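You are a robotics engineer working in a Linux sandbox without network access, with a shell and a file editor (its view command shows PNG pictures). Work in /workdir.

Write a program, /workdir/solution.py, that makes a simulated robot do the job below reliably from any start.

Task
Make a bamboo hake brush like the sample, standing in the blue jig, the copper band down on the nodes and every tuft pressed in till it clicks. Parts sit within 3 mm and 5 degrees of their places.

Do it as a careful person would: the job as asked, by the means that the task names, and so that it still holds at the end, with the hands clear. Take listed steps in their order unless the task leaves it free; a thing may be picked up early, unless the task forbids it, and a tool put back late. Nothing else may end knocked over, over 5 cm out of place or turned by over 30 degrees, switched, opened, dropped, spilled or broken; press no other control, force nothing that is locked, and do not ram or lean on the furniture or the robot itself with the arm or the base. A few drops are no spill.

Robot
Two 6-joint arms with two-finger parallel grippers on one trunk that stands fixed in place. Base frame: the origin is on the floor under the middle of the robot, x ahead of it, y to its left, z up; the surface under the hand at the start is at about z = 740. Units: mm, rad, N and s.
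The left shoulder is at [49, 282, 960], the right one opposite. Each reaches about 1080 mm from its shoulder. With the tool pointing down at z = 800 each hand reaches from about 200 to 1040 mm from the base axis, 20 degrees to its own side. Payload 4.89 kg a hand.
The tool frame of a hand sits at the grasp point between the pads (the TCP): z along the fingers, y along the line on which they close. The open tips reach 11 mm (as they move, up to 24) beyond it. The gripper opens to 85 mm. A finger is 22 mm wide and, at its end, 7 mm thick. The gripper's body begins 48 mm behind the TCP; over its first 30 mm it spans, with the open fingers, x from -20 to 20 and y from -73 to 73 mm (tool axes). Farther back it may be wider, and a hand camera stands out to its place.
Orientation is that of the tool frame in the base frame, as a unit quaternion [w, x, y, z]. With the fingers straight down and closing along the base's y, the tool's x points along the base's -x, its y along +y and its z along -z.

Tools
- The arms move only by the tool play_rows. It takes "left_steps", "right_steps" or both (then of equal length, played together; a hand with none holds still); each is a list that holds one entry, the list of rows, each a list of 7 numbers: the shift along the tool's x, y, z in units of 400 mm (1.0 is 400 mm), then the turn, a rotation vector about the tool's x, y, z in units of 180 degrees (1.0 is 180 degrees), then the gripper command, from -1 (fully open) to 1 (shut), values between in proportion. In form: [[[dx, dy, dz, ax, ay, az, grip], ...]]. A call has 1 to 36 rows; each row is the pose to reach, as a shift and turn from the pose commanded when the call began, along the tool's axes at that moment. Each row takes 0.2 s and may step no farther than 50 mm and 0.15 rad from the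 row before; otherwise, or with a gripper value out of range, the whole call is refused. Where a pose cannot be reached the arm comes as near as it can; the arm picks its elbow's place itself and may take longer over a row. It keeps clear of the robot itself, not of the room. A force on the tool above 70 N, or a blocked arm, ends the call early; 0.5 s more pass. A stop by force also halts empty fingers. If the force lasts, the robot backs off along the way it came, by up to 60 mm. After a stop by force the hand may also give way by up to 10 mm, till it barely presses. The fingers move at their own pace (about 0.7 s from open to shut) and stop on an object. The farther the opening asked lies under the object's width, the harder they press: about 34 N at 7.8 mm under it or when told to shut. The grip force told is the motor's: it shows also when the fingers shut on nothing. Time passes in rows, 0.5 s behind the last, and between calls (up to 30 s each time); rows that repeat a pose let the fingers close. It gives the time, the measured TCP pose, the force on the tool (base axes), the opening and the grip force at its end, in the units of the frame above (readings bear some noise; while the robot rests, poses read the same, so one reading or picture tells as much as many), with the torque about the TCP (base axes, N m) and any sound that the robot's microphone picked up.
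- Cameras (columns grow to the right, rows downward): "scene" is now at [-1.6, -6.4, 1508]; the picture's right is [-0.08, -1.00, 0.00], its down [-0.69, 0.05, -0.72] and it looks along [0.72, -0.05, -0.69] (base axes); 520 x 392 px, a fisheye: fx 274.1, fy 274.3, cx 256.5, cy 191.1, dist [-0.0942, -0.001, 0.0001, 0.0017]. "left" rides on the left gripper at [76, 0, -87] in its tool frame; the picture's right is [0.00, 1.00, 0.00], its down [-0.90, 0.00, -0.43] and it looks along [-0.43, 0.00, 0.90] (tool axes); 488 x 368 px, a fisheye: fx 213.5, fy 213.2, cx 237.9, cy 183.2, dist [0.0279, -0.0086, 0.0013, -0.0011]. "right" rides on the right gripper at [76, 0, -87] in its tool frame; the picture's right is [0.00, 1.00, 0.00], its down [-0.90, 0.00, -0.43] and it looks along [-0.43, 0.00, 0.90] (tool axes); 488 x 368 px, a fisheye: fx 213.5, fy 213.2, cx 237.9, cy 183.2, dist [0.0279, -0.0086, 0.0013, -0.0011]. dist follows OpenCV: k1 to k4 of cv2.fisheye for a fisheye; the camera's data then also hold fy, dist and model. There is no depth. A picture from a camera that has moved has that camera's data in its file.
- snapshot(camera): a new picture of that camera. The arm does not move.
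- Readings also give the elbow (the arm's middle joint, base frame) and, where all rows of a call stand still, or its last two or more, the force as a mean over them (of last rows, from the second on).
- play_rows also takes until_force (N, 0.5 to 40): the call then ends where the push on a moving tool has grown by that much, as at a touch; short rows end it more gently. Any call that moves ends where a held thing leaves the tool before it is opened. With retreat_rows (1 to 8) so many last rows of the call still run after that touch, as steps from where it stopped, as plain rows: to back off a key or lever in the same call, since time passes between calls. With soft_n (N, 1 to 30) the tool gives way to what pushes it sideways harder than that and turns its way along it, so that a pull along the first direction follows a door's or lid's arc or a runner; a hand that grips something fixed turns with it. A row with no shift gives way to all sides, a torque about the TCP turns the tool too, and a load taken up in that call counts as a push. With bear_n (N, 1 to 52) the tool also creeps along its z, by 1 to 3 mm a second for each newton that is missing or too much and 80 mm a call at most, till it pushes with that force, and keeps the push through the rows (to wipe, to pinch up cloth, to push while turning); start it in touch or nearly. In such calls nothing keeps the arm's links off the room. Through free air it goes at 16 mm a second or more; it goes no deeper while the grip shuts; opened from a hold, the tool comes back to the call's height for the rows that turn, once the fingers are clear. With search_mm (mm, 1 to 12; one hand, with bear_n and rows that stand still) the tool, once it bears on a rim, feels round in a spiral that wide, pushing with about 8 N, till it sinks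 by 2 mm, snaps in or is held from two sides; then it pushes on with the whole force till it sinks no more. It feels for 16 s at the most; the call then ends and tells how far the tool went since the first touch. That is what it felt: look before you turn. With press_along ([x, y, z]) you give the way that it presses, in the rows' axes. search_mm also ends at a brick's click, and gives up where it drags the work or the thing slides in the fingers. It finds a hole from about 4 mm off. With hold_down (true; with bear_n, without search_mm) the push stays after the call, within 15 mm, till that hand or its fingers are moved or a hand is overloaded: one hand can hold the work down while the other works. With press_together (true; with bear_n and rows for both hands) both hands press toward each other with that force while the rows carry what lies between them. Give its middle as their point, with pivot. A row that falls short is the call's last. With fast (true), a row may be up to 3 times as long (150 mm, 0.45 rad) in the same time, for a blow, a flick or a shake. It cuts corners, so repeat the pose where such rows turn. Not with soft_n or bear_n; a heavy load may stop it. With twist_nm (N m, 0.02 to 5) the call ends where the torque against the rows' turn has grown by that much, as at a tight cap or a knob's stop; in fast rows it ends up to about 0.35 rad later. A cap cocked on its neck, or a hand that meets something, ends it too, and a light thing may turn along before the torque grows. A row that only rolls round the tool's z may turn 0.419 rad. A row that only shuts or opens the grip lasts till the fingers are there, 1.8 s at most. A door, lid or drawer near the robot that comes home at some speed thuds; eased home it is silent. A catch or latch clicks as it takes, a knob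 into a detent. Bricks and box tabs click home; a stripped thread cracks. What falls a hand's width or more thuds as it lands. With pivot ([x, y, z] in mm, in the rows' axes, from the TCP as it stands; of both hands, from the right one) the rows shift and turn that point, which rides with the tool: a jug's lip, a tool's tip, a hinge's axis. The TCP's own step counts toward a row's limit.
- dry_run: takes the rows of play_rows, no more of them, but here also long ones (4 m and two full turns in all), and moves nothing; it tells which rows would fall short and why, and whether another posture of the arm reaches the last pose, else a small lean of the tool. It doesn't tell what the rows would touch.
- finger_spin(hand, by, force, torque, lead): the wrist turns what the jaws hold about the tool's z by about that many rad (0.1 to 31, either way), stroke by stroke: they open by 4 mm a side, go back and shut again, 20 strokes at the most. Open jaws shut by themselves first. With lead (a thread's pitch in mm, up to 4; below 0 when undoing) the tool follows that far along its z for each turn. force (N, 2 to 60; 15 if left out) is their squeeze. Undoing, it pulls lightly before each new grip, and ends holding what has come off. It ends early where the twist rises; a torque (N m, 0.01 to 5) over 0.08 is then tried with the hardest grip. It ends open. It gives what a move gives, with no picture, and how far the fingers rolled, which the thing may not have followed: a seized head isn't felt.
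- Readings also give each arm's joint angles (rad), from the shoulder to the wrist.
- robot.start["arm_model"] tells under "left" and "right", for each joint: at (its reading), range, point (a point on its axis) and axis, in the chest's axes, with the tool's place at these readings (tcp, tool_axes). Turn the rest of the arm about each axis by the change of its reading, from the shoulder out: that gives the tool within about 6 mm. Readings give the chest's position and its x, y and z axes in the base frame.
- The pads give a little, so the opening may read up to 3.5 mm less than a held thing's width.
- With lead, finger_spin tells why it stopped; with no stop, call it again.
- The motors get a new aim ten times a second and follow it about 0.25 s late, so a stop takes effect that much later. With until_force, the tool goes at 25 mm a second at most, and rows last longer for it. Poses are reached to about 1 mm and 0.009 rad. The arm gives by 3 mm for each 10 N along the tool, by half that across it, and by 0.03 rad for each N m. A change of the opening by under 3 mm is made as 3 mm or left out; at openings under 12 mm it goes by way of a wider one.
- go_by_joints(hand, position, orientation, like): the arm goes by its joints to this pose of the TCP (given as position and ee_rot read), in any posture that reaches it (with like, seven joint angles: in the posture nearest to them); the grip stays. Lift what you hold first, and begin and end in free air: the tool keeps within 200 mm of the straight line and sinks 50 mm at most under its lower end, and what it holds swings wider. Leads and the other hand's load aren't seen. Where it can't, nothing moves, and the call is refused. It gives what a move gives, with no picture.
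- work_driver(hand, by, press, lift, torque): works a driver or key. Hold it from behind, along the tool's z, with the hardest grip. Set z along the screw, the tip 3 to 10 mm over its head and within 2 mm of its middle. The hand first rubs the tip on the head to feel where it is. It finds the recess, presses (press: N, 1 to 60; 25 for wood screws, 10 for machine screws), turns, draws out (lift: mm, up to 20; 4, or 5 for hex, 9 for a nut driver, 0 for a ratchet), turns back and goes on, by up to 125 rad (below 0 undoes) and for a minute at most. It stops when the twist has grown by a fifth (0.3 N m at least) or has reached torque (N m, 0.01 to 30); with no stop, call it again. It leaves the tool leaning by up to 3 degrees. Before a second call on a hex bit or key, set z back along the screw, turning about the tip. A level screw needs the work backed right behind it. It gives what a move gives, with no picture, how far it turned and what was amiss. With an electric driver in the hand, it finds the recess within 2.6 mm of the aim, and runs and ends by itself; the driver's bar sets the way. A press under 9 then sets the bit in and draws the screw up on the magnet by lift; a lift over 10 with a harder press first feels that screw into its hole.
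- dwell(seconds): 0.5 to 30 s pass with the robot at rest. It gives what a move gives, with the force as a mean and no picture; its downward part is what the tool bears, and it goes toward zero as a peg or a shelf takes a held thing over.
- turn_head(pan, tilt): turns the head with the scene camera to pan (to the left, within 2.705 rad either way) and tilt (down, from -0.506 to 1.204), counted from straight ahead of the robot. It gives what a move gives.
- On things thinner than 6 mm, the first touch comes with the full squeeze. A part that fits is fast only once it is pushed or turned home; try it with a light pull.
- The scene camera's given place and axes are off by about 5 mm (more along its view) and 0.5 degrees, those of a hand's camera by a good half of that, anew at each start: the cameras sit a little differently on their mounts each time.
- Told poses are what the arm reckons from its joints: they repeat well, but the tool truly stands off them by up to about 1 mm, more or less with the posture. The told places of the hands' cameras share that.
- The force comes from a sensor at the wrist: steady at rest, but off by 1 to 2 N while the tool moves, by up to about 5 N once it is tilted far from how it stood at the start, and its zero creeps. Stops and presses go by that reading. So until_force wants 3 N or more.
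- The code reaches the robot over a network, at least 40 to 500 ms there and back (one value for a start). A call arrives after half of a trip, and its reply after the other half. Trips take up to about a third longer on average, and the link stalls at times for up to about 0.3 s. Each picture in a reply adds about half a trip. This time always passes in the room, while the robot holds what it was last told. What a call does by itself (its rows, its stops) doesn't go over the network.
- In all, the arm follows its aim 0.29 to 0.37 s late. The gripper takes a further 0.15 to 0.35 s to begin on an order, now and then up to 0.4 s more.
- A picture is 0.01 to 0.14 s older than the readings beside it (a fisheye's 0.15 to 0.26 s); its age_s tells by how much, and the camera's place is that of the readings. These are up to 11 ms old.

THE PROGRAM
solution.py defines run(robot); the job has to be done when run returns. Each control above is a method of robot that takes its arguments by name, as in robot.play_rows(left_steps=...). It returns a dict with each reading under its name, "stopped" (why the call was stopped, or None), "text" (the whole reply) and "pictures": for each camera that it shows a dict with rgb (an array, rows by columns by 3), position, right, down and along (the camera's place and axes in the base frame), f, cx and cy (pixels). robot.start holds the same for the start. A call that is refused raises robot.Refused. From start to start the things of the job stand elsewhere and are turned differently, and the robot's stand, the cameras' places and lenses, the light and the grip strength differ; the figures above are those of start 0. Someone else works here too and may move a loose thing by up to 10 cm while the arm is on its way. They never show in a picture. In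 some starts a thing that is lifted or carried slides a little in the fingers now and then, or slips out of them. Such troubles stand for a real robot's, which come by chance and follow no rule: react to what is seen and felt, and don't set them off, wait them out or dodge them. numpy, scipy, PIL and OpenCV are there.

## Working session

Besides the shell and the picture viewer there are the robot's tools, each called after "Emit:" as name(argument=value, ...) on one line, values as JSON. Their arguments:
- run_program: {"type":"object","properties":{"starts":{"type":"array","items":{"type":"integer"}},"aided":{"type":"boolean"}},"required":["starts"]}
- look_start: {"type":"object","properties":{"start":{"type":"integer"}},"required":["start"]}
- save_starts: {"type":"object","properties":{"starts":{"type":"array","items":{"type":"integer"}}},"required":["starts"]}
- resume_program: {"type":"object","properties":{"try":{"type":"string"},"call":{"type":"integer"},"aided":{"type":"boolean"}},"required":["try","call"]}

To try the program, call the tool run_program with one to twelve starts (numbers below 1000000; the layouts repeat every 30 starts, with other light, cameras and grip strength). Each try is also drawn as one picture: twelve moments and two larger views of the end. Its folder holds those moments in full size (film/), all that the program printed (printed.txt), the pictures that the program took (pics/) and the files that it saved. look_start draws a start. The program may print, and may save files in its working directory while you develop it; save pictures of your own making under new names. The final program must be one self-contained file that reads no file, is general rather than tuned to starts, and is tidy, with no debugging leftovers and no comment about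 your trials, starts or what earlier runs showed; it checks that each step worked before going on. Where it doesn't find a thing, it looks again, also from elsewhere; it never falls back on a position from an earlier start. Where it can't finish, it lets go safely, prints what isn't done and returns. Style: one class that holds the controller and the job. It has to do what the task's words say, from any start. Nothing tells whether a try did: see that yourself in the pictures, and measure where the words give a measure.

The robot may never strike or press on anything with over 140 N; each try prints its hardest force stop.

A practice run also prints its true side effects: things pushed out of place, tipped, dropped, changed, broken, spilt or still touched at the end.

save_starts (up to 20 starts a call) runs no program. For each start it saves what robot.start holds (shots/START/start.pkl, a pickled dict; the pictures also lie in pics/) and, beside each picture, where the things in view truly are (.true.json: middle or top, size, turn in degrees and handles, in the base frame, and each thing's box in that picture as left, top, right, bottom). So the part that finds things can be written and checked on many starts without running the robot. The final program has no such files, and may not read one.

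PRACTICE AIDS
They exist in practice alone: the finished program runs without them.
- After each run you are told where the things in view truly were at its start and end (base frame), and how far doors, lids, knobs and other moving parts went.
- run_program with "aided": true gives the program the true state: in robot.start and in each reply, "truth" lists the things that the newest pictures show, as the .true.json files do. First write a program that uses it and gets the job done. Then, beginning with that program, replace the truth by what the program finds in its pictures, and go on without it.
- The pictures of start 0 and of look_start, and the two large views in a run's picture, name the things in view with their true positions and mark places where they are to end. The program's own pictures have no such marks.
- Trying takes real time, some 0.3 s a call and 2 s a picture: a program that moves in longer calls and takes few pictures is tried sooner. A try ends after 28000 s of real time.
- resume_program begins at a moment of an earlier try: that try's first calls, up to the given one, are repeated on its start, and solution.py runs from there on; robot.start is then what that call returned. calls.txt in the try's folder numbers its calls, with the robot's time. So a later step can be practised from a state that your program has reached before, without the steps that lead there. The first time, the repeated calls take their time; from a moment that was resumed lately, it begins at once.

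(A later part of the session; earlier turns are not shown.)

```bash
cd /workdir; cat src/a_head.py src/b_model.py src/c_motion.py
```

```text
"""Makes a bamboo hake brush in the jig: butt bar, five pipes, copper band, five tufts.

Lengths are in mm. Poses are 4 x 4 matrices in the board's frame: its origin lies on the parts
board under the middle of the jig, y runs along the jig's pocket and z points up. Things are
modelled as boxes and rods; the same models serve to find them in the hand cameras' pictures
and to keep the hands clear of them.
"""
import re
from collections import namedtuple
from itertools import chain, islice, pairwise, product
from types import SimpleNamespace

import cv2
import numpy as np
from numpy.linalg import inv, norm
from scipy.ndimage import map_coordinates
from scipy.spatial.transform import Rotation

DEG = np.pi / 180
UP = np.array([0.0, 0.0, 1.0])

Solid = namedtuple('Solid', 'round face pose half')
Part = namedtuple('Part', 'count half solids width depth')
Joint = namedtuple('Joint', 'entry leeway play hover aside tries')
Transfer = namedtuple('Transfer', 'hand grasp opening goal final')


def frame(shift=(0, 0, 0), turn=(0, 0, 0)):
    pose = np.eye(4)
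    pose[:3, :3] = cv2.Rodrigues(np.array(turn, float))[0]
    pose[:3, 3] = shift
    return pose


def turn_of(pose):
    return Rotation.from_matrix(pose[:3, :3]).as_rotvec()


def apply(pose, points):
    return points @ pose[:3, :3].T + pose[:3, 3]


def nudged(pose, shift=(0, 0, 0), turn=(0, 0, 0)):
    """The pose shifted, and turned about its own origin, along the outer axes."""
    result = frame(turn=turn) @ pose
    result[:3, 3] = pose[:3, 3] + shift
    return result


def placed(pose, position):
    return nudged(pose, position - pose[:3, 3])


def distance(one, other):
    return norm(one[:3, 3] - other[:3, 3])


def angle_between(one, other):
    return norm(turn_of(one @ inv(other)))


def wrapped(angle):
    return (angle + np.pi) % (2 * np.pi) - np.pi


def turn_between(one, other):
    """The least rotation vector that takes one direction to the other."""
    axis = np.cross(one, other)
    return axis / max(norm(axis), 1e-9) * np.arctan2(norm(axis), np.dot(one, other))


def downward(heading, pitch=0.0):
    """The tool pointing down, turned about the vertical and leant about its closing line."""
    return frame(turn=heading * UP) @ frame(turn=(0, np.pi + pitch, 0))


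def heading_of(tool):
    return np.arctan2(-tool[0, 1], tool[1, 1])


def box(face, centre, half):
    return Solid(False, face, frame(centre), np.array(half, float))


def rod(face, radius, low, high, y=0):
    half = np.array([radius, radius, (high - low) / 2])
    return Solid(True, face, frame((0, y, (low + high) / 2)), half)


def moved(solids, pose):
    return [solid._replace(pose=pose @ solid.pose) for solid in solids]


def widened(solids, margin):
    return [solid._replace(half=solid.half + margin) for solid in solids]


def parts_among(solids):
    return [solid for solid in solids if solid.face not in SUPPORT_FACES]


def thing_at(kind, pose):
    return SimpleNamespace(kind=kind, pose=pose)


SIDES = {'left': 1, 'right': -1}
SEARCH_CENTRE = (680, 0, 749)
PARKING = (430, 470, 1060)
LOOKOUTS = {'left': ((80, 160, 90), (-150, 260, 0)),
            'right': ((80, -160, -90), (-150, -220, 0), (-130, -430, 0))}
CAMERA = np.array([76.0, 0.0, -87.0])
TIP, SHUT_TIP = 24.5, 24.2
# How wide a gap the open fingers leave on each side of a part, and how clear they keep of others.
FITS = ((8, 4), (5, 2.5), (3.5, 1))
# Where to try a part in its seat, in steps of its play along and across the fingers' pads.
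PROBES = ((0, 0), (1, 0), (-1, 0), (0, 1), (0, -1), (0, 0), (2, 0), (-2, 0), (1, 1), (-1, -1),
          (0, 0), (1, -1), (-1, 1), (3, 0), (-3, 0))
ACROSS = np.arange(-2.5, 2.6, 0.25)
TILTS = np.arange(-36, 37) * DEG
CORNERS = np.array(list(product((-1, 1), repeat=3)))

# For each part: how many, half its size, its solids, its width in the fingers and how deep it is
# gripped.
ROW = 16.6 * np.arange(-2, 3)
NODE = 11.0
PARTS = {
    'bar': Part(1, np.array([12, 46, 14]),
                [box('walnut', (0, 0, 0), (12, 46, 14))]
                + [rod('hole', 7, 13, 14.05, y) for y in ROW],
                24.0, 12),
    'pipe': Part(5, np.array([6.5, 6.5, 60]),
                 [rod('bamboo', 6.5, -60, 60), rod('bamboo', 7.8, NODE - 1, NODE + 1),
                  rod('hole', 4.5, 50, 60.05)],
                 12.8, 30),
    'band': Part(1, np.array([11.5, 45, 7.5]),
                 [box('copper', (x, 0, 0), (2.25, 45, 7.5)) for x in (-9.25, 9.25)]
                 + [box('copper', (0, y, 0), (11.5, 2.25, 7.5)) for y in (-42.75, 42.75)],
                 22.8, 13),
    'tuft': Part(5, np.array([6.8, 6.8, 24.5]),
                 [rod('peg', 3.3, -24.5, -15.5), rod('red', 6, -15.5, -1.5),
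                  rod('hair', 6.2, -1.5, 4.5), rod('hair', 7.2, 4.5, 21.5),
                  rod('hair', 6, 21.5, 24.4), rod('tip', 6, 24.4, 24.5)],
                 13.5, 24),
    'jig': Part(0, np.array([40, 75, 13]), [box('iron', (0, 0, 0), (40, 75, 13))], 0, 0),
}
# For each joint: how far the part goes in, how near to home it must be felt to stop, its play,
# how high over and how far beside the mouth it waits, and how often it is tried after one look.
JOINTS = {'bar': Joint(12, 3, 0.9, 18, 0, 1), 'pipe': Joint(24, 8, 1.4, 22, 14, 5),
          'band': Joint(49, 5, 1.8, 20, 0, 1), 'tuft': Joint(9, 5.5, 1.5, 22, 5, 5)}
JIG = frame((0, 0, 13))
SEATS = ([('bar', frame((0, 0, 28)))] + [('pipe', frame((0, y, 78))) for y in ROW]
         + [('band', frame((0, 0, 96.5)))] + [('tuft', frame((0, -y, 153.5))) for y in ROW])
SEAT_HEADINGS = {'bar': (-90, 90), 'pipe': (-90,), 'band': (-90, 90), 'tuft': (90,)}
BRUSH = [solid for kind, pose in SEATS for solid in moved(PARTS[kind].solids, pose)]

# The parts board with its two racks and the sample's stand, and the y of the wall beside it.
STANDS = [box('wood', (-40, 244, 14), (20, 121, 14)), box('wood', (-40, -244, 8), (20, 121, 8)),
          box('wood', (120, -305, 13), (25, 65, 13))]
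BOARD = [box('table', (0, 0, -19), (900, 1200, 10)), box('wood', (0, 0, -4.5), (170, 450, 4.5))] + STANDS
WALL = -720
STRAYS = box('wood', (0, 0, 0), (900, 1200, 45))
SAMPLE = moved(BRUSH, frame((120, -305, -10)))
# How a part can rest: its turn from upright in degrees, over how many degrees of heading it
# looks different, and at about which heights it may rest like that.
LOW, ANY = (-9, 0), (-9, 0, 13, 26)
SUPPORT_FACES = ('table', 'wood', 'iron')
STANCES = {
    'bar': [((0, 0, 0), 180, ANY), ((90, 0, 0), 360, LOW), ((0, 90, 0), 360, ANY), ((0, 180, 0), 180, ANY)],
    'pipe': [((0, 0, 0), 1, LOW), ((90, 0, 0), 180, ANY)],
    'band': [((0, 0, 0), 180, ANY), ((90, 0, 0), 180, LOW), ((0, 90, 0), 180, ANY)],
    'tuft': [((0, 0, 0), 1, ANY), ((90, 0, 0), 360, ANY), ((0, 180, 0), 1, LOW)],
    'jig': [((0, 0, 0), 180, (0,))],
}
RACK_SLOTS = ([('pipe', frame((-40, 148 + 48 * k, 64))) for k in range(5)]
              + [('tuft', frame((-40, -148 - 48 * k, 31.5))) for k in range(5)])

# Clusters of colour in log(R/G), log(G/B) and log brightness, less those of the board's wood:
# the mean, the spreads and the three correlations.
COLOURS = [
    ('wood', (0.00, 0.00, -0.02), (0.025, 0.044, 0.190), (0.39, -0.35, -0.22)),
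    ('table', (-0.19, -0.20, 0.01), (0.021, 0.033, 0.158), (0.03, -0.06, -0.18)),
    ('iron', (-0.29, -0.39, -0.56), (0.040, 0.049, 0.270), (0.58, -0.12, -0.25)),
    ('walnut', (0.20, 0.19, -1.30), (0.051, 0.113, 0.244), (0.65, -0.57, -0.68)),
    ('walnut', (0.12, -0.02, -0.78), (0.061, 0.071, 0.200), (0.56, -0.23, -0.57)),
    ('copper', (0.61, 0.93, -1.01), (0.083, 0.262, 0.310), (0.88, -0.73, -0.69)),
    ('copper', (0.43, 0.39, -0.63), (0.072, 0.121, 0.249), (0.82, -0.35, -0.51)),
    ('bamboo', (0.09, 0.46, -0.60), (0.038, 0.113, 0.243), (0.66, -0.60, -0.61)),
    ('red', (0.82, -0.07, -0.80), (0.104, 0.082, 0.224), (-0.23, -0.20, -0.50)),
    ('hair', (-0.07, -0.11, -0.14), (0.037, 0.058, 0.307), (0.61, -0.64, -0.72)),
    ('tip', (-0.09, -0.14, 0.05), (0.022, 0.035, 0.190), (0.75, -0.60, -0.65)),
    ('hand', (-0.07, -0.10, -1.57), (0.039, 0.067, 0.315), (0.45, -0.19, -0.31)),
]
PLAIN_FACES = tuple(cluster[0] for cluster in COLOURS)
# The share of a part's pixels that must have its colours; blur takes much of a tuft's pale hair.
LEAST_SHARE = {'bar': 0.5, 'pipe': 0.55, 'band': 0.5, 'tuft': 0.4, 'jig': 0.6}
KEY_COLOURS = {'bar': 'walnut', 'pipe': 'bamboo', 'band': 'copper', 'tuft': 'red', 'jig': 'iron'}


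class BrushMaker:
    """The controller and the job. A step that goes wrong raises RuntimeError."""

    def __init__(self, robot):
        self.robot = robot
        self.reading = robot.start
        self.hand = 'right'
        self.board = {hand: frame(SEARCH_CENTRE) for hand in SIDES}
        self.mount = {hand: np.eye(4) for hand in SIDES}
        self.aims = {hand: self.told(hand) for hand in SIDES}
        self.openings = {hand: 85.0 for hand in SIDES}
        self.wood = {}
        self.skins = {}
        self.unexplored = [box('wood', (0, 0, 0), (900, 1200, 180))]
        self.jig = thing_at('jig', JIG)
        self.built = []
        self.loose = []
        self.held = None
        self.clicks = 0
        self.troubles = 0

    # ---- What stands where ----

    @staticmethod
    def solids_of(things):
        return [s for thing in things for s in moved(PARTS[thing.kind].solids, thing.pose)]

    def fixtures(self, without=None):
        things = [thing for thing in [self.jig, *self.built] if thing is not without]
        return BOARD + SAMPLE + self.solids_of(things)

    def others(self, thing=None):
        return self.solids_of([other for other in self.loose if other is not thing])

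    def vacancies(self):
        return [(kind, seat) for kind, seat in SEATS
                if not any(thing.kind == kind and distance(thing.pose, seat) < 8 for thing in self.built)]

    @staticmethod
    def gripper(opening):
        """The hand's solids in the tool frame; the first four are the fingers."""
        tip = np.interp(opening, (24, 45, 60, 85), (TIP, 22, 19.2, 11.2))
        links = ((11, 7.5, tip - 8, tip), (11, 13, tip - 30, tip - 8),
                 (14, 22, tip - 44, tip - 30), (20, 34, -55, tip - 42))
        solids = [box('hand', (0, side * (opening + thick) / 2, (back + front) / 2),
                      (wide, thick / 2, (front - back) / 2))
                  for wide, thick, back, front in links for side in (-1, 1)]
        return solids + [box('hand', (0, 0, -63), (20, 73, 15)),
                         box('hand', (0, 0, -91), (32, 73, 13)),
                         box('hand', (69, 0, -103), (31, 20, 21)),
                         box('hand', (-44, 0, -102), (14, 21, 19)),
                         rod('hand', 45, -290, -101)]

    @staticmethod
    def skin(solids, spacing):
        """Points all over the surface of the solids."""
        clouds = []
        for solid in solids:
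            ticks = [np.linspace(-1, 1, int(2 * half / spacing) + 2) for half in solid.half]
            grid = np.stack(np.meshgrid(*ticks), -1).reshape(-1, 3)
            grid = grid[abs(grid).max(1) == 1]
            if solid.round:
                grid[:, :2] /= np.maximum(norm(grid[:, :2], axis=1), 1)[:, None]
            clouds.append(apply(solid.pose, grid * solid.half))
        return np.vstack(clouds)

    @staticmethod
    def height_map(solids, margin):
        """The solids, widened by the margin, seen from above at 1 mm a cell."""
        ring = np.array([(np.cos(a), np.sin(a), z)
                         for a in np.arange(16) * np.pi / 8 for z in (-1, 1)])
        shapes = []
        for solid in solids:
            points = apply(solid.pose, (ring if solid.round else CORNERS) * solid.half)
            outline = (points[:, None, :2] + margin * ring[::2, :2]).reshape(-1, 2) + (500, 800)
            shapes.append((points[:, 2].max(), cv2.convexHull(np.int32(np.round(outline)))))
        heights = np.full((1601, 1001), -9, np.float32)
        for top, outline in sorted(shapes, key=lambda shape: shape[0]):
            cv2.fillConvexPoly(heights, outline, float(top))
        return heights

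    @staticmethod
    def height_at(heights, points):
        cells = np.clip(np.round(points[..., :2] + (500, 800)), 0, (1000, 1600)).astype(int)
        return heights[cells[..., 1], cells[..., 0]]

    def supports(self, solids):
        return self.height_map([solid for solid in solids if solid.face in SUPPORT_FACES], 0)

    def settled(self, kind, pose, heights):
        """How the part comes to rest here: in a hole made for it, flat, or with one end propped up."""
        level, half = self.levelled(kind, pose), PARTS[kind].half
        if any(name == kind and distance(pose, place) < 5 for name, place in RACK_SLOTS + SEATS):
            return level
        ahead = level[:3, half.argmax()] * (1, 1, 0)
        along = np.linspace(-1, 1, 31) * (half.max() - 3)
        floor = self.height_at(heights, level[:3, 3] + np.outer(along, ahead))
        lifts = (floor - np.outer(np.sin(TILTS), along)).max(1) + self.half_height(kind, level)
        tilted = nudged(level, turn=TILTS[lifts.argmin()] * np.cross(ahead, UP))
        return placed(tilted, (*level[:2, 3], lifts.min()))

    def clearance(self, heights, points):
        return (points[:, 2] - self.height_at(heights, points)).min()

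    def posture(self, hand, tool):
        """Whether the arm reaches the pose, the way it then points, and points on its wrist."""
        board = self.board[hand]
        pose = board @ tool
        side = SIDES[hand]
        shoulder = np.array(self.reading['chest position']) + (60, 420 * side, 0)
        wrist = pose[:3, 3] - 242 * pose[:3, 2]
        x, y, _ = wrist - shoulder
        pan = np.arctan2(y, x) + side * np.arcsin(134 / max(np.hypot(x, y), 135))
        ahead = np.array([np.cos(pan), np.sin(pan), 0])
        across = np.cross(UP, ahead)
        link = np.cross(pose[:3, 2], across)
        joint = wrist - 100 * link / max(norm(link), 1e-6)
        reach = np.hypot((joint - shoulder) @ ahead, joint[2] - shoulder[2])
        spine = np.vstack([np.linspace(wrist, joint, 3),
                           np.linspace(joint, joint + 170 * side * across, 5)])
        points = apply(inv(board), (spine[:, None] + 50 * CORNERS[::2]).reshape(-1, 3))
        fits = (250 < reach < 795 and norm(link) > 0.45 and points[:, 1].min() > WALL
                and abs(wrapped(heading_of(pose) - pan)) < 145 * DEG)
        return fits, pan - turn_of(board)[2], points

    @staticmethod
    def levelled(kind, pose):
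        """The nearest pose in which the part would rest on a flat surface."""
        if kind in ('pipe', 'tuft'):
            axis = pose[:3, 2]
            if abs(axis[2]) < 0.7:
                flat = np.cross(UP, axis)
                pose = nudged(pose, turn=np.arctan2(flat @ pose[:3, 1], flat @ pose[:3, 0]) * axis)
        index = abs(pose[2, :3]).argmax()
        return nudged(pose, turn=turn_between(pose[:3, index] * np.sign(pose[2, index]), UP))

    @staticmethod
    def half_height(kind, pose):
        return abs(pose[2, :3]) @ PARTS[kind].half

    @staticmethod
    def flips_needed(kind, pose):
        """Quarter turns about the closing line that the part needs to be upright."""
        upward = abs(pose[2, 2]) if kind == 'band' else pose[2, 2]
        if upward > 0.7:
            return 0
        if kind in ('pipe', 'tuft'):
            return 1 if upward > -0.7 else 2
        return 1 if abs(pose[2, 1]) > 0.7 else 2

    # ---- Moving ----

    def told(self, hand):
        w, x, y, z = self.reading[hand + '_ee_rot']
        return frame(self.reading[hand + '_position'], Rotation.from_quat([x, y, z, w]).as_rotvec())

    def tool(self):
        return inv(self.board[self.hand]) @ self.told(self.hand)

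    def aim(self):
        return inv(self.board[self.hand]) @ self.aims[self.hand]

    def width(self):
        return self.reading[self.hand + '_grip_width']

    def force(self):
        return self.board[self.hand][:3, :3].T @ self.reading[self.hand + '_ft_force']

    def between(self, start, end, step):
        """Poses from start to end, turning the way that the wrist's range allows."""
        pans = [self.posture(self.hand, pose)[1] for pose in (start, end)]
        first, last = (pan + wrapped(heading_of(pose) - pan) for pose, pan in zip((start, end), pans))
        lean = turn_of(end @ inv(frame(turn=(last - first) * UP) @ start))
        shift = end[:3, 3] - start[:3, 3]
        count = int(max(norm(shift) / step, np.hypot(last - first, norm(lean)) / 0.13)) + 1
        return [nudged(nudged(start, part * shift, part * (last - first) * UP),
                       turn=frame(turn=(part - 1) * (last - first) * UP)[:3, :3] @ (part * lean))
                for part in np.arange(1, count + 1) / count]

    def path(self, *legs):
        """Rows' poses along legs, each a pose and the step in mm with which to get there."""
        poses = [self.aim()]
        for pose, step in legs:
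            poses += self.between(poses[-1], pose, step)
        return poses[1:]

    def play(self, poses, openings=None, touch=None):
        """Moves the hand through the poses; tells whether it was stopped, as by a touch of so many N."""
        hand = self.hand
        options = {'until_force': touch} if touch else {}
        todo = list(zip(poses, openings or [self.openings[hand]] * len(poses)))
        while todo:
            back, rows = inv(self.aim()), [[0.0] * 7]
            for pose, opening in todo[:36]:
                turn = turn_of(back @ pose) / np.pi
                if len(rows) > 1 and norm(turn - rows[-1][3:6]) > 0.146 / np.pi:
                    break
                rows.append([*(back @ pose)[:3, 3] / 400, *turn, 1 - 2 * opening / 85])
            played, todo = todo[:len(rows) - 1], todo[len(rows) - 1:]
            try:
                self.reading = self.robot.play_rows(
                    **{hand + '_steps': [np.array(rows[1:]).tolist()]}, **options)
            except self.robot.Refused as refusal:
                raise RuntimeError(f'a move was refused ({refusal})') from refusal
            self.clicks += len(re.findall(r'heard:.*(?:snap|click)', self.reading['text']))
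            self.openings[hand] = played[-1][1]
            self.follow([pose for pose, _ in played], touch)
            if self.held and self.width() < self.held.width - 4:
                self.held = None
                raise RuntimeError('the part slipped out of the fingers')
            if self.reading['stopped']:
                return True
        return False

    def follow(self, poses, pushing):
        """Keeps track of the pose that the arm is told to hold.

        The tool scatters round that pose from move to move, so one reading counts only in part.
        """
        tool, aim = self.tool(), poses[-1]
        if self.reading['stopped']:
            aim = min(poses, key=lambda pose: distance(pose, tool))
            aim = placed(aim, (*aim[:2, 3], tool[2, 3]))
        gap = (tool - aim)[:3, 3]
        if pushing:
            gap[2] = 0
        if angle_between(tool, aim) > 1.2 * DEG or (self.reading['stopped'] and not pushing):
            aim = tool
        else:
            aim = nudged(aim, gap if norm(gap) > 2 else 0.35 * gap)
        self.aims[self.hand] = self.board[self.hand] @ aim

    def glide(self, poses, openings):
        """Follows a way that should be free to its end; backs off from whatever it meets there."""
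        way, goal = [self.aim(), *poses], poses[-1]
        for _ in range(3):
            if self.play(poses, openings) or norm(self.force()) > 11:
                tool = self.tool()
                reached = min(range(len(way)), key=lambda k: distance(way[k], tool))
                back = [way[0], *(pose for pose in way[:reached] if distance(pose, tool) > 25)]
                self.play(self.path((back[-1], 20)))
                raise RuntimeError(f'the {self.hand} arm met something')
            if distance(self.tool(), goal) < 2.5 and angle_between(self.tool(), goal) < 1.2 * DEG:
                return
            poses, openings = self.path((goal, 30), (goal, 30)), None
        raise RuntimeError(f'the {self.hand} arm fell short')

    def set_opening(self, opening):
        self.play([self.aim()] * 2, [opening] * 2)

    def travel(self, goal, opening=None):
        """Goes to the pose through free air, over whatever stands in the way and off the wall."""
        def wrist(pose):
            return self.posture(self.hand, pose)[2]

        def through(corners, step):
            return [pose for ends in pairwise(corners) for pose in self.between(*ends, step)]

        start, before = self.aim(), self.openings[self.hand]
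        opening = before if opening is None else opening
        solids = self.gripper(before) + self.gripper(opening)
        if self.held:
            solids = self.gripper(self.width()) + moved(PARTS[self.held.kind].solids, self.held.pose)
        points = self.skin(solids, 12)
        unknown = self.unexplored or [STRAYS] * int(norm((goal - start)[:2, 3]) > 60)
        heights = self.height_map(self.fixtures() + self.others() + unknown, 9)

        corners = [start, goal]
        inward = WALL - min(wrist(pose)[:, 1].min() for pose in through(corners, 45))
        if inward > 5:
            corners[1:1] = [nudged(pose, (0, inward, 0)) for pose in corners]
        line = [start] + through(corners, 12)
        gaps = [self.clearance(heights, np.vstack([apply(pose, points), wrist(pose)]))
                - (24 if self.held else 10) for pose in line]
        lift, rest = [], through(corners, 45)
        if min(gaps) < 0:
            level = max(pose[2, 3] - gap for pose, gap in zip(line, gaps))
            corners = [nudged(pose, max(level - pose[2, 3], 0) * UP) for pose in corners]
            rise = corners[0][2, 3] - start[2, 3]
            if rise:
                lift = self.path((nudged(start, min(rise, 26) * UP), 14), (corners[0], 45))
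            rest = lift[-1:] + through(corners, 45) + self.between(corners[-1], goal, 35)
        rest += [goal] * 2
        self.glide(lift + rest, [before] * len(lift) + [opening] * len(rest))

    def park(self):
        x, y, z = PARKING
        goal = placed(downward(0), (x, y * SIDES[self.hand], z))
        if distance(self.aims[self.hand], goal) > 10:
            self.travel(inv(self.board[self.hand]) @ goal)

    def use(self, hand):
        """Makes this hand the working one, with the other out of its way."""
        if hand != self.hand:
            self.park()
            self.hand = hand

    def hands_for(self, position):
        y = apply(self.board[self.hand], position)[1]
        return sorted(SIDES, key=lambda hand: -SIDES[hand] * y - 110 * (hand == self.hand))

    @staticmethod
    def camera_over(point, heading, share=1.0):
        """The tool pose that puts the camera at the point, or only part of the way towards it."""
        tool = downward(heading)
        return placed(tool, np.array(point) - tool[:3, :3] @ (CAMERA * (share, 1, 1)))
```

```bash
cd /workdir; cat src/f_job.py
```

```text
    # ---- Getting to know the bench ----

    def shift_board(self, jig):
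        """Moves the working hand's idea of the board to a jig seen at this pose."""
        yaw = wrapped(2 * np.arctan2(jig[1, 0], jig[0, 0])) / 2
        self.board[self.hand] = self.board[self.hand] @ frame(jig[:3, 3] - JIG[:3, 3], yaw * UP)

    def find_jig(self):
        floor = [box('wood', (0, 0, -5), (900, 1200, 5))]
        for x, y in ((-40, 60), (-40, -120), (-40, 260), (-220, 60), (80, 60), (-220, 300)):
            self.travel(self.camera_over((x, y * SIDES[self.hand], 320), 0), 85)
            views = [self.look()]
            jigs = self.find('jig', views, self.guesses('jig', views, floor), floor)
            if jigs:
                self.shift_board(jigs[0].pose)
                self.board = dict.fromkeys(SIDES, self.board[self.hand])
                return
        raise RuntimeError('the jig is nowhere to be seen')

    def calibrate(self):
        """Learns from the jig how the hand's camera sits and where this arm reckons the board."""
        hand, side = self.hand, SIDES[self.hand]
        views = []
        for heading, height in ((90, 290), (90, 172), (0, 172), (-90, 172)):
            self.travel(self.camera_over((0, 0, height), side * heading * DEG), 85)
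            views.append(self.look())

        over = placed(self.aim(), (26, 0, 26 + TIP + 9))
        self.travel(over, 0)
        if not self.play(self.path((nudged(over, -20 * UP), 1.6)), touch=4):
            raise RuntimeError('the jig was not felt where it was seen')
        self.shift_board(nudged(JIG, (self.tool()[2, 3] - 26 - SHUT_TIP) * UP))

        def model(view, values):
            return (self.eye(view) @ frame(values[:3], values[3:6] / 100),
                    nudged(JIG, (*values[6:8], 0), values[8] / 100 * UP))

        ways = np.diag([1, 1, 1, 0, 0, 0.01])[[0, 1, 2, 5]]
        poses = [self.align(self.judge('jig', [JIG], [view], BOARD), JIG, ways) for view in views]
        for _ in range(3):
            matches = [(view, self.match_edges(view, 'jig', pose, BOARD))
                       for view, pose in zip(views, poses)]
            if min(len(match[0]) for _, match in matches) < 80:
                raise RuntimeError("the jig's edges are not clear to see")
            values = self.solve(model, matches, [4, 4, 4, 0.7, 0.7, 0.7, 9, 9, 3], 0.08)
            self.mount[hand] = self.mount[hand] @ frame(values[:3], values[3:6] / 100)
            self.shift_board(model(views[0], values)[1])
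            poses = [JIG] * len(views)
        return views

    def look_from(self, x, y, heading=0):
        """A wide picture from over this place, if a hand can get there."""
        for hand, turn in product(self.hands_for(np.array([x, y, 0])), (heading, 0, 90, -90)):
            tool = self.camera_over((x, y, 300), turn * DEG)
            if self.posture(hand, tool)[0]:
                self.use(hand)
                self.travel(tool, 85)
                return [self.look()]
        return []

    def take_stock(self, views):
        """Renews the list of loose parts from the pictures; tells whether none is missing."""
        def lacking(kind):
            return PARTS[kind].count - sum(thing.kind == kind for thing in self.built + self.loose)

        def add(kind, groups):
            found = self.find(kind, views, groups, self.fixtures() + self.others())
            new = [thing for thing in found
                   if all(distance(thing.pose, other.pose) > 11 for other in self.loose + self.built)]
            self.loose += new[:lacking(kind)]

        def in_sight(pose, limit):
            return any(norm((self.eye(view) - pose)[:2, 3]) < limit for view in views)

        former = [(thing.kind, thing.pose) for thing in self.loose if in_sight(thing.pose, 150)]
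        self.loose = [thing for thing in self.loose if not in_sight(thing.pose, 150)]
        kinds = ('band', 'bar', 'tuft', 'pipe')
        for kind in filter(lacking, kinds):
            add(kind, [[pose] for name, pose in former + RACK_SLOTS + self.vacancies()[:1]
                       if name == kind and in_sight(pose, 330)])
        for kind in filter(lacking, kinds):
            add(kind, self.guesses(kind, views, self.fixtures() + self.others()))
        return not any(map(lacking, kinds))

    def search(self, near, views=()):
        """Looks from more and more places round this one until every loose part is found."""
        views = list(views)
        places = sorted(product((-270, -140, 50, 200), range(-560, 561, 160)),
                        key=lambda place: np.hypot(place[0] + 30 - near[0], place[1] - near[1]))
        for place in places:
            new = self.look_from(*place)
            views += new
            if new and len(views) > 1 and self.take_stock(views[-4:]):
                return
        raise RuntimeError('a part is nowhere to be seen')

    def survey(self):
        self.use('left')
        self.find_jig()
        self.unexplored = [box('wood', (0, 0, 0), (900, 1200, 57)),
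                           box('wood', (-40, 244, 0), (10, 106, 125))]
        views = []
        for hand, places in LOOKOUTS.items():
            self.use(hand)
            views += self.calibrate()[:1]
            for place in places:
                views += self.look_from(*place)
        if not self.take_stock(views):
            self.search((0, 0), views)
        self.unexplored = []
        return True

    # ---- Handling a part ----

    def look_down_on(self, thing, heading):
        """A close picture from above the thing; an upright pipe needs some of its side to show."""
        x, y, z = thing.pose[:3, 3]
        top = z + self.half_height(thing.kind, thing.pose)
        for share in (1, 0.6, 0.3, 0)[int(top - z > 55):]:
            tool = self.camera_over((x, y, top + 130), heading, share)
            if self.posture(self.hand, tool)[0]:
                break
        heights = self.height_map(self.fixtures() + self.others(), 9)
        gap = self.clearance(heights, apply(tool, self.skin(self.gripper(45), 12))) - 11
        self.travel(nudged(tool, max(-gap, 0) * UP), 45)
        return self.look()

    def pick(self, thing, transfer):
        kind, part, grasp = thing.kind, PARTS[thing.kind], transfer.grasp
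        self.use(transfer.hand)
        planned = thing.pose
        views = [self.look_down_on(thing, heading_of(planned @ grasp))]
        self.measure(thing, views)
        if distance(thing.pose, planned) > 5 or angle_between(thing.pose, planned) > 12 * DEG:
            return False
        self.travel(nudged(thing.pose @ grasp, (part.depth + 14) * UP), transfer.opening)
        views.append(self.look())
        self.measure(thing, views)
        if distance(thing.pose, planned) > 6:
            return False

        tool = thing.pose @ grasp
        over = placed(tool, (*tool[:2, 3], self.aim()[2, 3] - 6))
        if self.play(self.path((over, 5), (tool, 5), (tool, 5)), touch=5):
            raise RuntimeError(f'the fingers met something on their way to the {kind}')
        miss = apply(inv(self.tool()), tool[:3, 3]) * (1, 0, 1)
        self.set_opening(0)
        width = transfer.opening - 2 * FITS[0][0], transfer.opening - 2 * FITS[-1][0]
        if not width[0] - 4 < self.width() < width[1] + 2:
            self.set_opening(transfer.opening)
            raise RuntimeError(f'the fingers did not close on the {kind}')
        self.loose = [other for other in self.loose if other is not thing]
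        self.held = SimpleNamespace(kind=kind, pose=frame(miss) @ inv(grasp), width=self.width(),
                                    opening=transfer.opening, slid=False)
        return True

    def after_slide(self, view, expected):
        """The held part's pose, changed if the picture shows it to have slid or swung.

        Either moves the part's ends along the line that runs between the fingers in the picture.
        """
        def along_line(values):
            return np.mean([map_coordinates(values, (rows, columns + shift), order=1)
                            for shift in range(-2, 3)], 0)

        def slid(drop, swing):
            return frame(pad - drop * UP, swing * DEG * tool[:3, 1]) @ frame(-pad) @ expected

        def score(option):
            index = self.trace(moved(solids, slid(*option)), eye[:3, 3], rays)[1]
            return evidence[index, range(len(rows))].sum() / 2 - 0.04 * norm(option)

        kind, tool, eye = self.held.kind, self.tool(), self.eye(view)
        solids, pad = PARTS[kind].solids, apply(tool, (TIP - 10) * UP)
        near, far = self.project(view, eye, apply(tool, np.outer((-5, 115), UP)))
        rows = np.arange(0.15, 0.79, 0.5 / len(view.light)) * len(view.light)
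        columns = near[0] + (rows - near[1]) * (far[0] - near[0]) / (far[1] - near[1])
        rays = self.rays(view, eye, np.column_stack([columns, rows]))
        chance, light = along_line(view.chance[KEY_COLOURS[kind]]), along_line(view.light)
        signs = {KEY_COLOURS[kind]: 2 * chance - (1.5 if kind == 'tuft' else 1),
                 'hole': np.clip(2 * (np.average(light, weights=chance ** 4 + 1e-9) - light) - 0.5, -1, 1)}
        evidence = np.array([signs.get(solid.face, 0 * rows) for solid in solids] + [0 * rows])
        best = max(product(range(-5, 24), np.arange(-16, 16.1, 0.5)), key=score)
        firm = max(map(score, product((-1, 0, 1), (-0.5, 0, 0.5))))
        if score(best) < firm + (3 if tool[2, 2] < -0.9 else 6):
            return expected
        self.held.slid = True
        return slid(*best)

    def check_held(self, view):
        """Gives the held part's pose as the picture shows it, and notes how it lies in the fingers."""
        kind, tool = self.held.kind, self.tool()
        part, pose = PARTS[kind], self.after_slide(view, tool @ self.held.pose)
        x, y, z = tool[:3, :3].T
        swing = y / part.half.max()
        arm = pose[:3, 3] - apply(tool, (TIP - 10) * UP)
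        ways = np.array([[*z, 0, 0, 0], [*np.cross(swing, arm), *swing], [*x, 0, 0, 0], [*y, 0, 0, 0]])
        spreads = (0.2, 0.2, 0.2, 0.3) if part.solids[0].round else (0.3, 0.3, 1, 0.6)
        pose = self.sharpen(kind, pose, pose, [view], self.fixtures() + self.others(), ways, spreads)
        self.held.pose = inv(tool) @ pose
        return pose

    def hover(self, goal, offset):
        """Holds the part, turned like the goal, at an offset from it; gives a picture and its pose."""
        for _ in range(3):
            self.travel(nudged(goal, offset) @ inv(self.held.pose))
            view = self.look()
            pose = self.check_held(view)
            if angle_between(pose, goal) < 1.2 * DEG:
                break
        return view, pose

    def let_go(self):
        """Eases off whatever the part presses on, opens the fingers and gives the part."""
        held, self.held = self.held, None
        thing = thing_at(held.kind, self.tool() @ held.pose)
        eased = nudged(self.aim(), np.clip(self.force()[2] - 2, 0, 20) / 2 * UP)
        self.play([eased] * 2)
        self.set_opening(held.opening)
        return thing

    def set_down(self, goal):
        _, pose = self.hover(goal, 22 * UP)
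        down = nudged(self.aim(), goal[:3, 3] - pose[:3, 3])
        self.play(self.path((nudged(down, 7 * UP), 5), (nudged(down, -40 * UP), 1.2)), touch=3)
        thing = self.let_go()
        thing.pose = placed(self.levelled(thing.kind, goal), (*thing.pose[:2, 3], goal[2, 3]))
        self.loose.append(thing)

    def target(self, kind, seat, view):
        """Where the seat truly is, going by what the picture shows of the parts under it."""
        pipes = [thing for thing in self.built if thing.kind == 'pipe']
        if kind == 'band':
            place = np.mean([pipe.pose[:3, 3] for pipe in pipes], 0)
        elif kind == 'tuft':
            pipe = min(pipes, key=lambda thing: distance(thing.pose, seat))
            self.remeasure(pipe, view)
            place = apply(pipe.pose, 60 * UP)
        else:
            base = self.built[0] if self.built else self.jig
            self.remeasure(base, view)
            place = min(apply(base.pose, np.outer(ROW, (0, 1, 0))),
                        key=lambda hole: abs(hole[1] - seat[1, 3]))
        return np.array([*place[:2], seat[2, 3]])

    def remeasure(self, thing, view):
        """Updates where a part stands in the brush; a pipe may lean about its foot."""
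        around = self.fixtures(thing) + self.others()
        if self.held:
            around += moved(PARTS[self.held.kind].solids, self.tool() @ self.held.pose)
        ways = self.freedoms(thing.kind, thing.pose)
        if thing.kind == 'pipe':
            ways = np.array([[0.5, 0, 0, 0, 1 / 120, 0], [0, 0.5, 0, -1 / 120, 0, 0]])
        verdict = self.judge(thing.kind, [thing.pose], [view], around)
        pose = self.align(verdict, thing.pose, ways, (1, 0.5))
        thing.pose = self.sharpen(thing.kind, thing.pose, pose, [view], around, ways, [1.2] * len(ways))
        return verdict(thing.pose)[1]

    def insert(self, home):
        """Lowers the part until it is stopped; tells whether the tool is then at its home pose."""
        def height():
            return self.tool()[2, 3] - home[2, 3]

        joint, rod_like = JOINTS[self.held.kind], PARTS[self.held.kind].solids[0].round
        over = nudged(home, (joint.entry + 3.5) * UP)
        if height() < joint.entry + 14:
            over = nudged(home, max(joint.entry + 3.5, height() + 3) * UP)
            self.play(self.path((placed(over, (*self.aim()[:2, 3], over[2, 3])), 5)))
        mouth, end = nudged(home, (joint.entry - 3) * UP), nudged(home, -9 * UP)
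        self.play(self.path((over, 5), (over, 5), (mouth, 1.6), (nudged(home, 4 * UP), 5), (end, 1.6)),
                  touch=4)
        if 2.5 < height() < joint.entry - (1 if rod_like else 6):
            self.play(self.path((end, 2)), touch=8)
        return abs(height()) < joint.leeway

    def press(self, depth, force):
        """Pushes down with up to this force; tells whether there has been a click."""
        before = self.clicks
        self.play(self.path((nudged(self.aim(), -depth * UP), 1.6)), touch=force)
        return self.clicks > before

    def press_top(self, tuft):
        """Presses a tuft home with the shut fingers, which cannot slide down it as a grip can."""
        x, y, z = tuft.pose[:3, 3]
        over = placed(downward(heading_of(self.aim())), (x, y, z + PARTS['tuft'].half[2] + SHUT_TIP + 8))
        over = over @ frame((3, 0, 0))
        self.play(self.path((placed(self.aim(), (*self.aim()[:2, 3], over[2, 3] + 6)), 14)))
        self.set_opening(0)
        self.play(self.path((over, 5), (over, 5)))
        return self.press(24, 20) or self.press(20, 28)

    def seat(self, goal):
        kind, joint = self.held.kind, JOINTS[self.held.kind]
        half, clicks = PARTS[kind].half[2], self.clicks
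        for number, probe in enumerate(PROBES):
            if number % joint.tries == 0:
                beside = (goal @ inv(self.held.pose))[:3, 0] * joint.aside
                view, pose = self.hover(goal, (joint.entry + joint.hover) * UP + beside)
                if self.held.slid and self.troubles < 3:
                    raise RuntimeError(f'the {kind} has slid in the fingers and needs a new grip')
                foot = pose[:3, 3] - half * pose[:3, 2] * np.sign(pose[2, 2])
                shift = self.target(kind, goal, view) - half * UP - foot
                home = placed(self.aim(), self.tool()[:3, 3] + shift)
            if self.insert(nudged(home, home[:3, :2] @ probe * (joint.play, joint.play, 0))):
                break
        else:
            raise RuntimeError(f'the {kind} does not go in')
        fast = kind != 'tuft' or self.clicks > clicks or self.press(13, 17)
        thing = self.let_go()
        thing.pose = placed(goal, (*thing.pose[:2, 3], goal[2, 3]))
        if not (fast or self.press_top(thing)):
            self.loose.append(thing)
            raise RuntimeError('the tuft does not click')
        self.built.append(thing)

    # ---- The job ----

    def put_aside(self):
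        """Sets what the hand holds down in an open place."""
        thing = thing_at(self.held.kind, self.tool() @ self.held.pose)
        level = self.levelled(thing.kind, thing.pose)
        tool = level @ inv(self.held.pose)
        pitch = np.arctan2(tool[2, 0], -tool[2, 2]) / DEG
        ground = self.ground(self.fixtures() + self.others())
        for transfer in self.set_downs(thing, self.hand, inv(self.held.pose), pitch, self.held.opening, ground):
            return self.set_down(transfer.goal)
        raise RuntimeError(f'no open place for the {thing.kind}')

    def persist(self, step):
        """Repeats the step until it says that it is done, taking stock anew after any trouble."""
        lost, self.troubles = None, 0
        for _ in range(24):
            try:
                if self.held:
                    self.put_aside()
                elif lost is not None and not self.unexplored:
                    self.search(lost)
                lost = None
                if step():
                    return
            except RuntimeError as trouble:
                print(f'Trouble: {trouble}.')
                lost, self.troubles = self.tool()[:2, 3], self.troubles + 1
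                if self.troubles > 7:
                    break
        raise RuntimeError('too much has gone wrong')

    def carry(self, things, seat, coming=()):
        """Makes one transfer; tells whether that has filled the seat."""
        thing, transfer = self.choose(things, seat, coming)
        if not self.pick(thing, transfer):
            return False
        if transfer.final:
            self.seat(transfer.goal)
        else:
            self.set_down(transfer.goal)
        return transfer.final

    def ready_tufts(self):
        """Stands up or moves a tuft that could not be taken once the brush is in the way."""
        seat = SEATS[-1][1]
        ground = self.ground(self.fixtures() + BRUSH)
        awkward = [thing for thing in self.loose
                   if thing.kind == 'tuft' and not self.direct(thing, seat, ground)]
        if awkward:
            self.carry(awkward, seat, BRUSH)
        return not awkward

    def fill(self):
        """Works towards filling the first vacant seat; tells whether that is done."""
        for kind, seat in self.vacancies()[:1]:
            things = [thing for thing in self.loose if thing.kind == kind]
            if not things:
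                raise RuntimeError(f'no {kind} is known')
            if not self.carry(things, seat):
                return False
            if all(name != kind for name, _ in self.vacancies()):
                self.inspect(kind)
        return True

    def inspect(self, kind):
        """Checks that the parts just put in stand in their seats, and notes how they stand."""
        def unseen(things, view):
            return [thing for thing in things if self.remeasure(thing, view) < 0.8 * LEAST_SHARE[kind]]

        layer = [thing for thing in self.built if thing.kind == kind]
        middle = min(layer, key=lambda thing: abs(thing.pose[1, 3]))
        missing = unseen(layer, self.look_down_on(middle, heading_of(self.aim())))
        for view in self.look_from(-130, 0) if missing else ():
            missing = unseen(missing, view)
        if missing:
            self.built = [thing for thing in self.built if all(thing is not other for other in missing)]
            raise RuntimeError(f'a {kind} is not in its seat')

    def make_brush(self):
        self.persist(self.survey)
        self.persist(self.ready_tufts)
        while self.vacancies():
            self.persist(self.fill)

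    def lay_down(self):
        """Lowers what the hand holds straight onto whatever is under it, and lets go."""
        self.play(self.path((nudged(self.aim(), -self.aim()[2, 3] * UP), 4)), touch=3)
        self.loose.append(self.let_go())

    def withdraw(self):
        """Lets go of anything still held and takes the hand out of the way."""
        for step in (self.put_aside, self.lay_down, self.park):
            try:
                if self.held or step == self.park:
                    step()
            except RuntimeError as trouble:
                print(f'Trouble: {trouble}.')

    def run(self):
        try:
            self.make_brush()
            print('The brush is made.')
        except (RuntimeError, self.robot.Refused) as trouble:
            missing = ', '.join(kind for kind, _ in self.vacancies())
            print(f'Not finished: {trouble}. Still to be put in: {missing}.')
        self.withdraw()


def run(robot):
    BrushMaker(robot).run()
```

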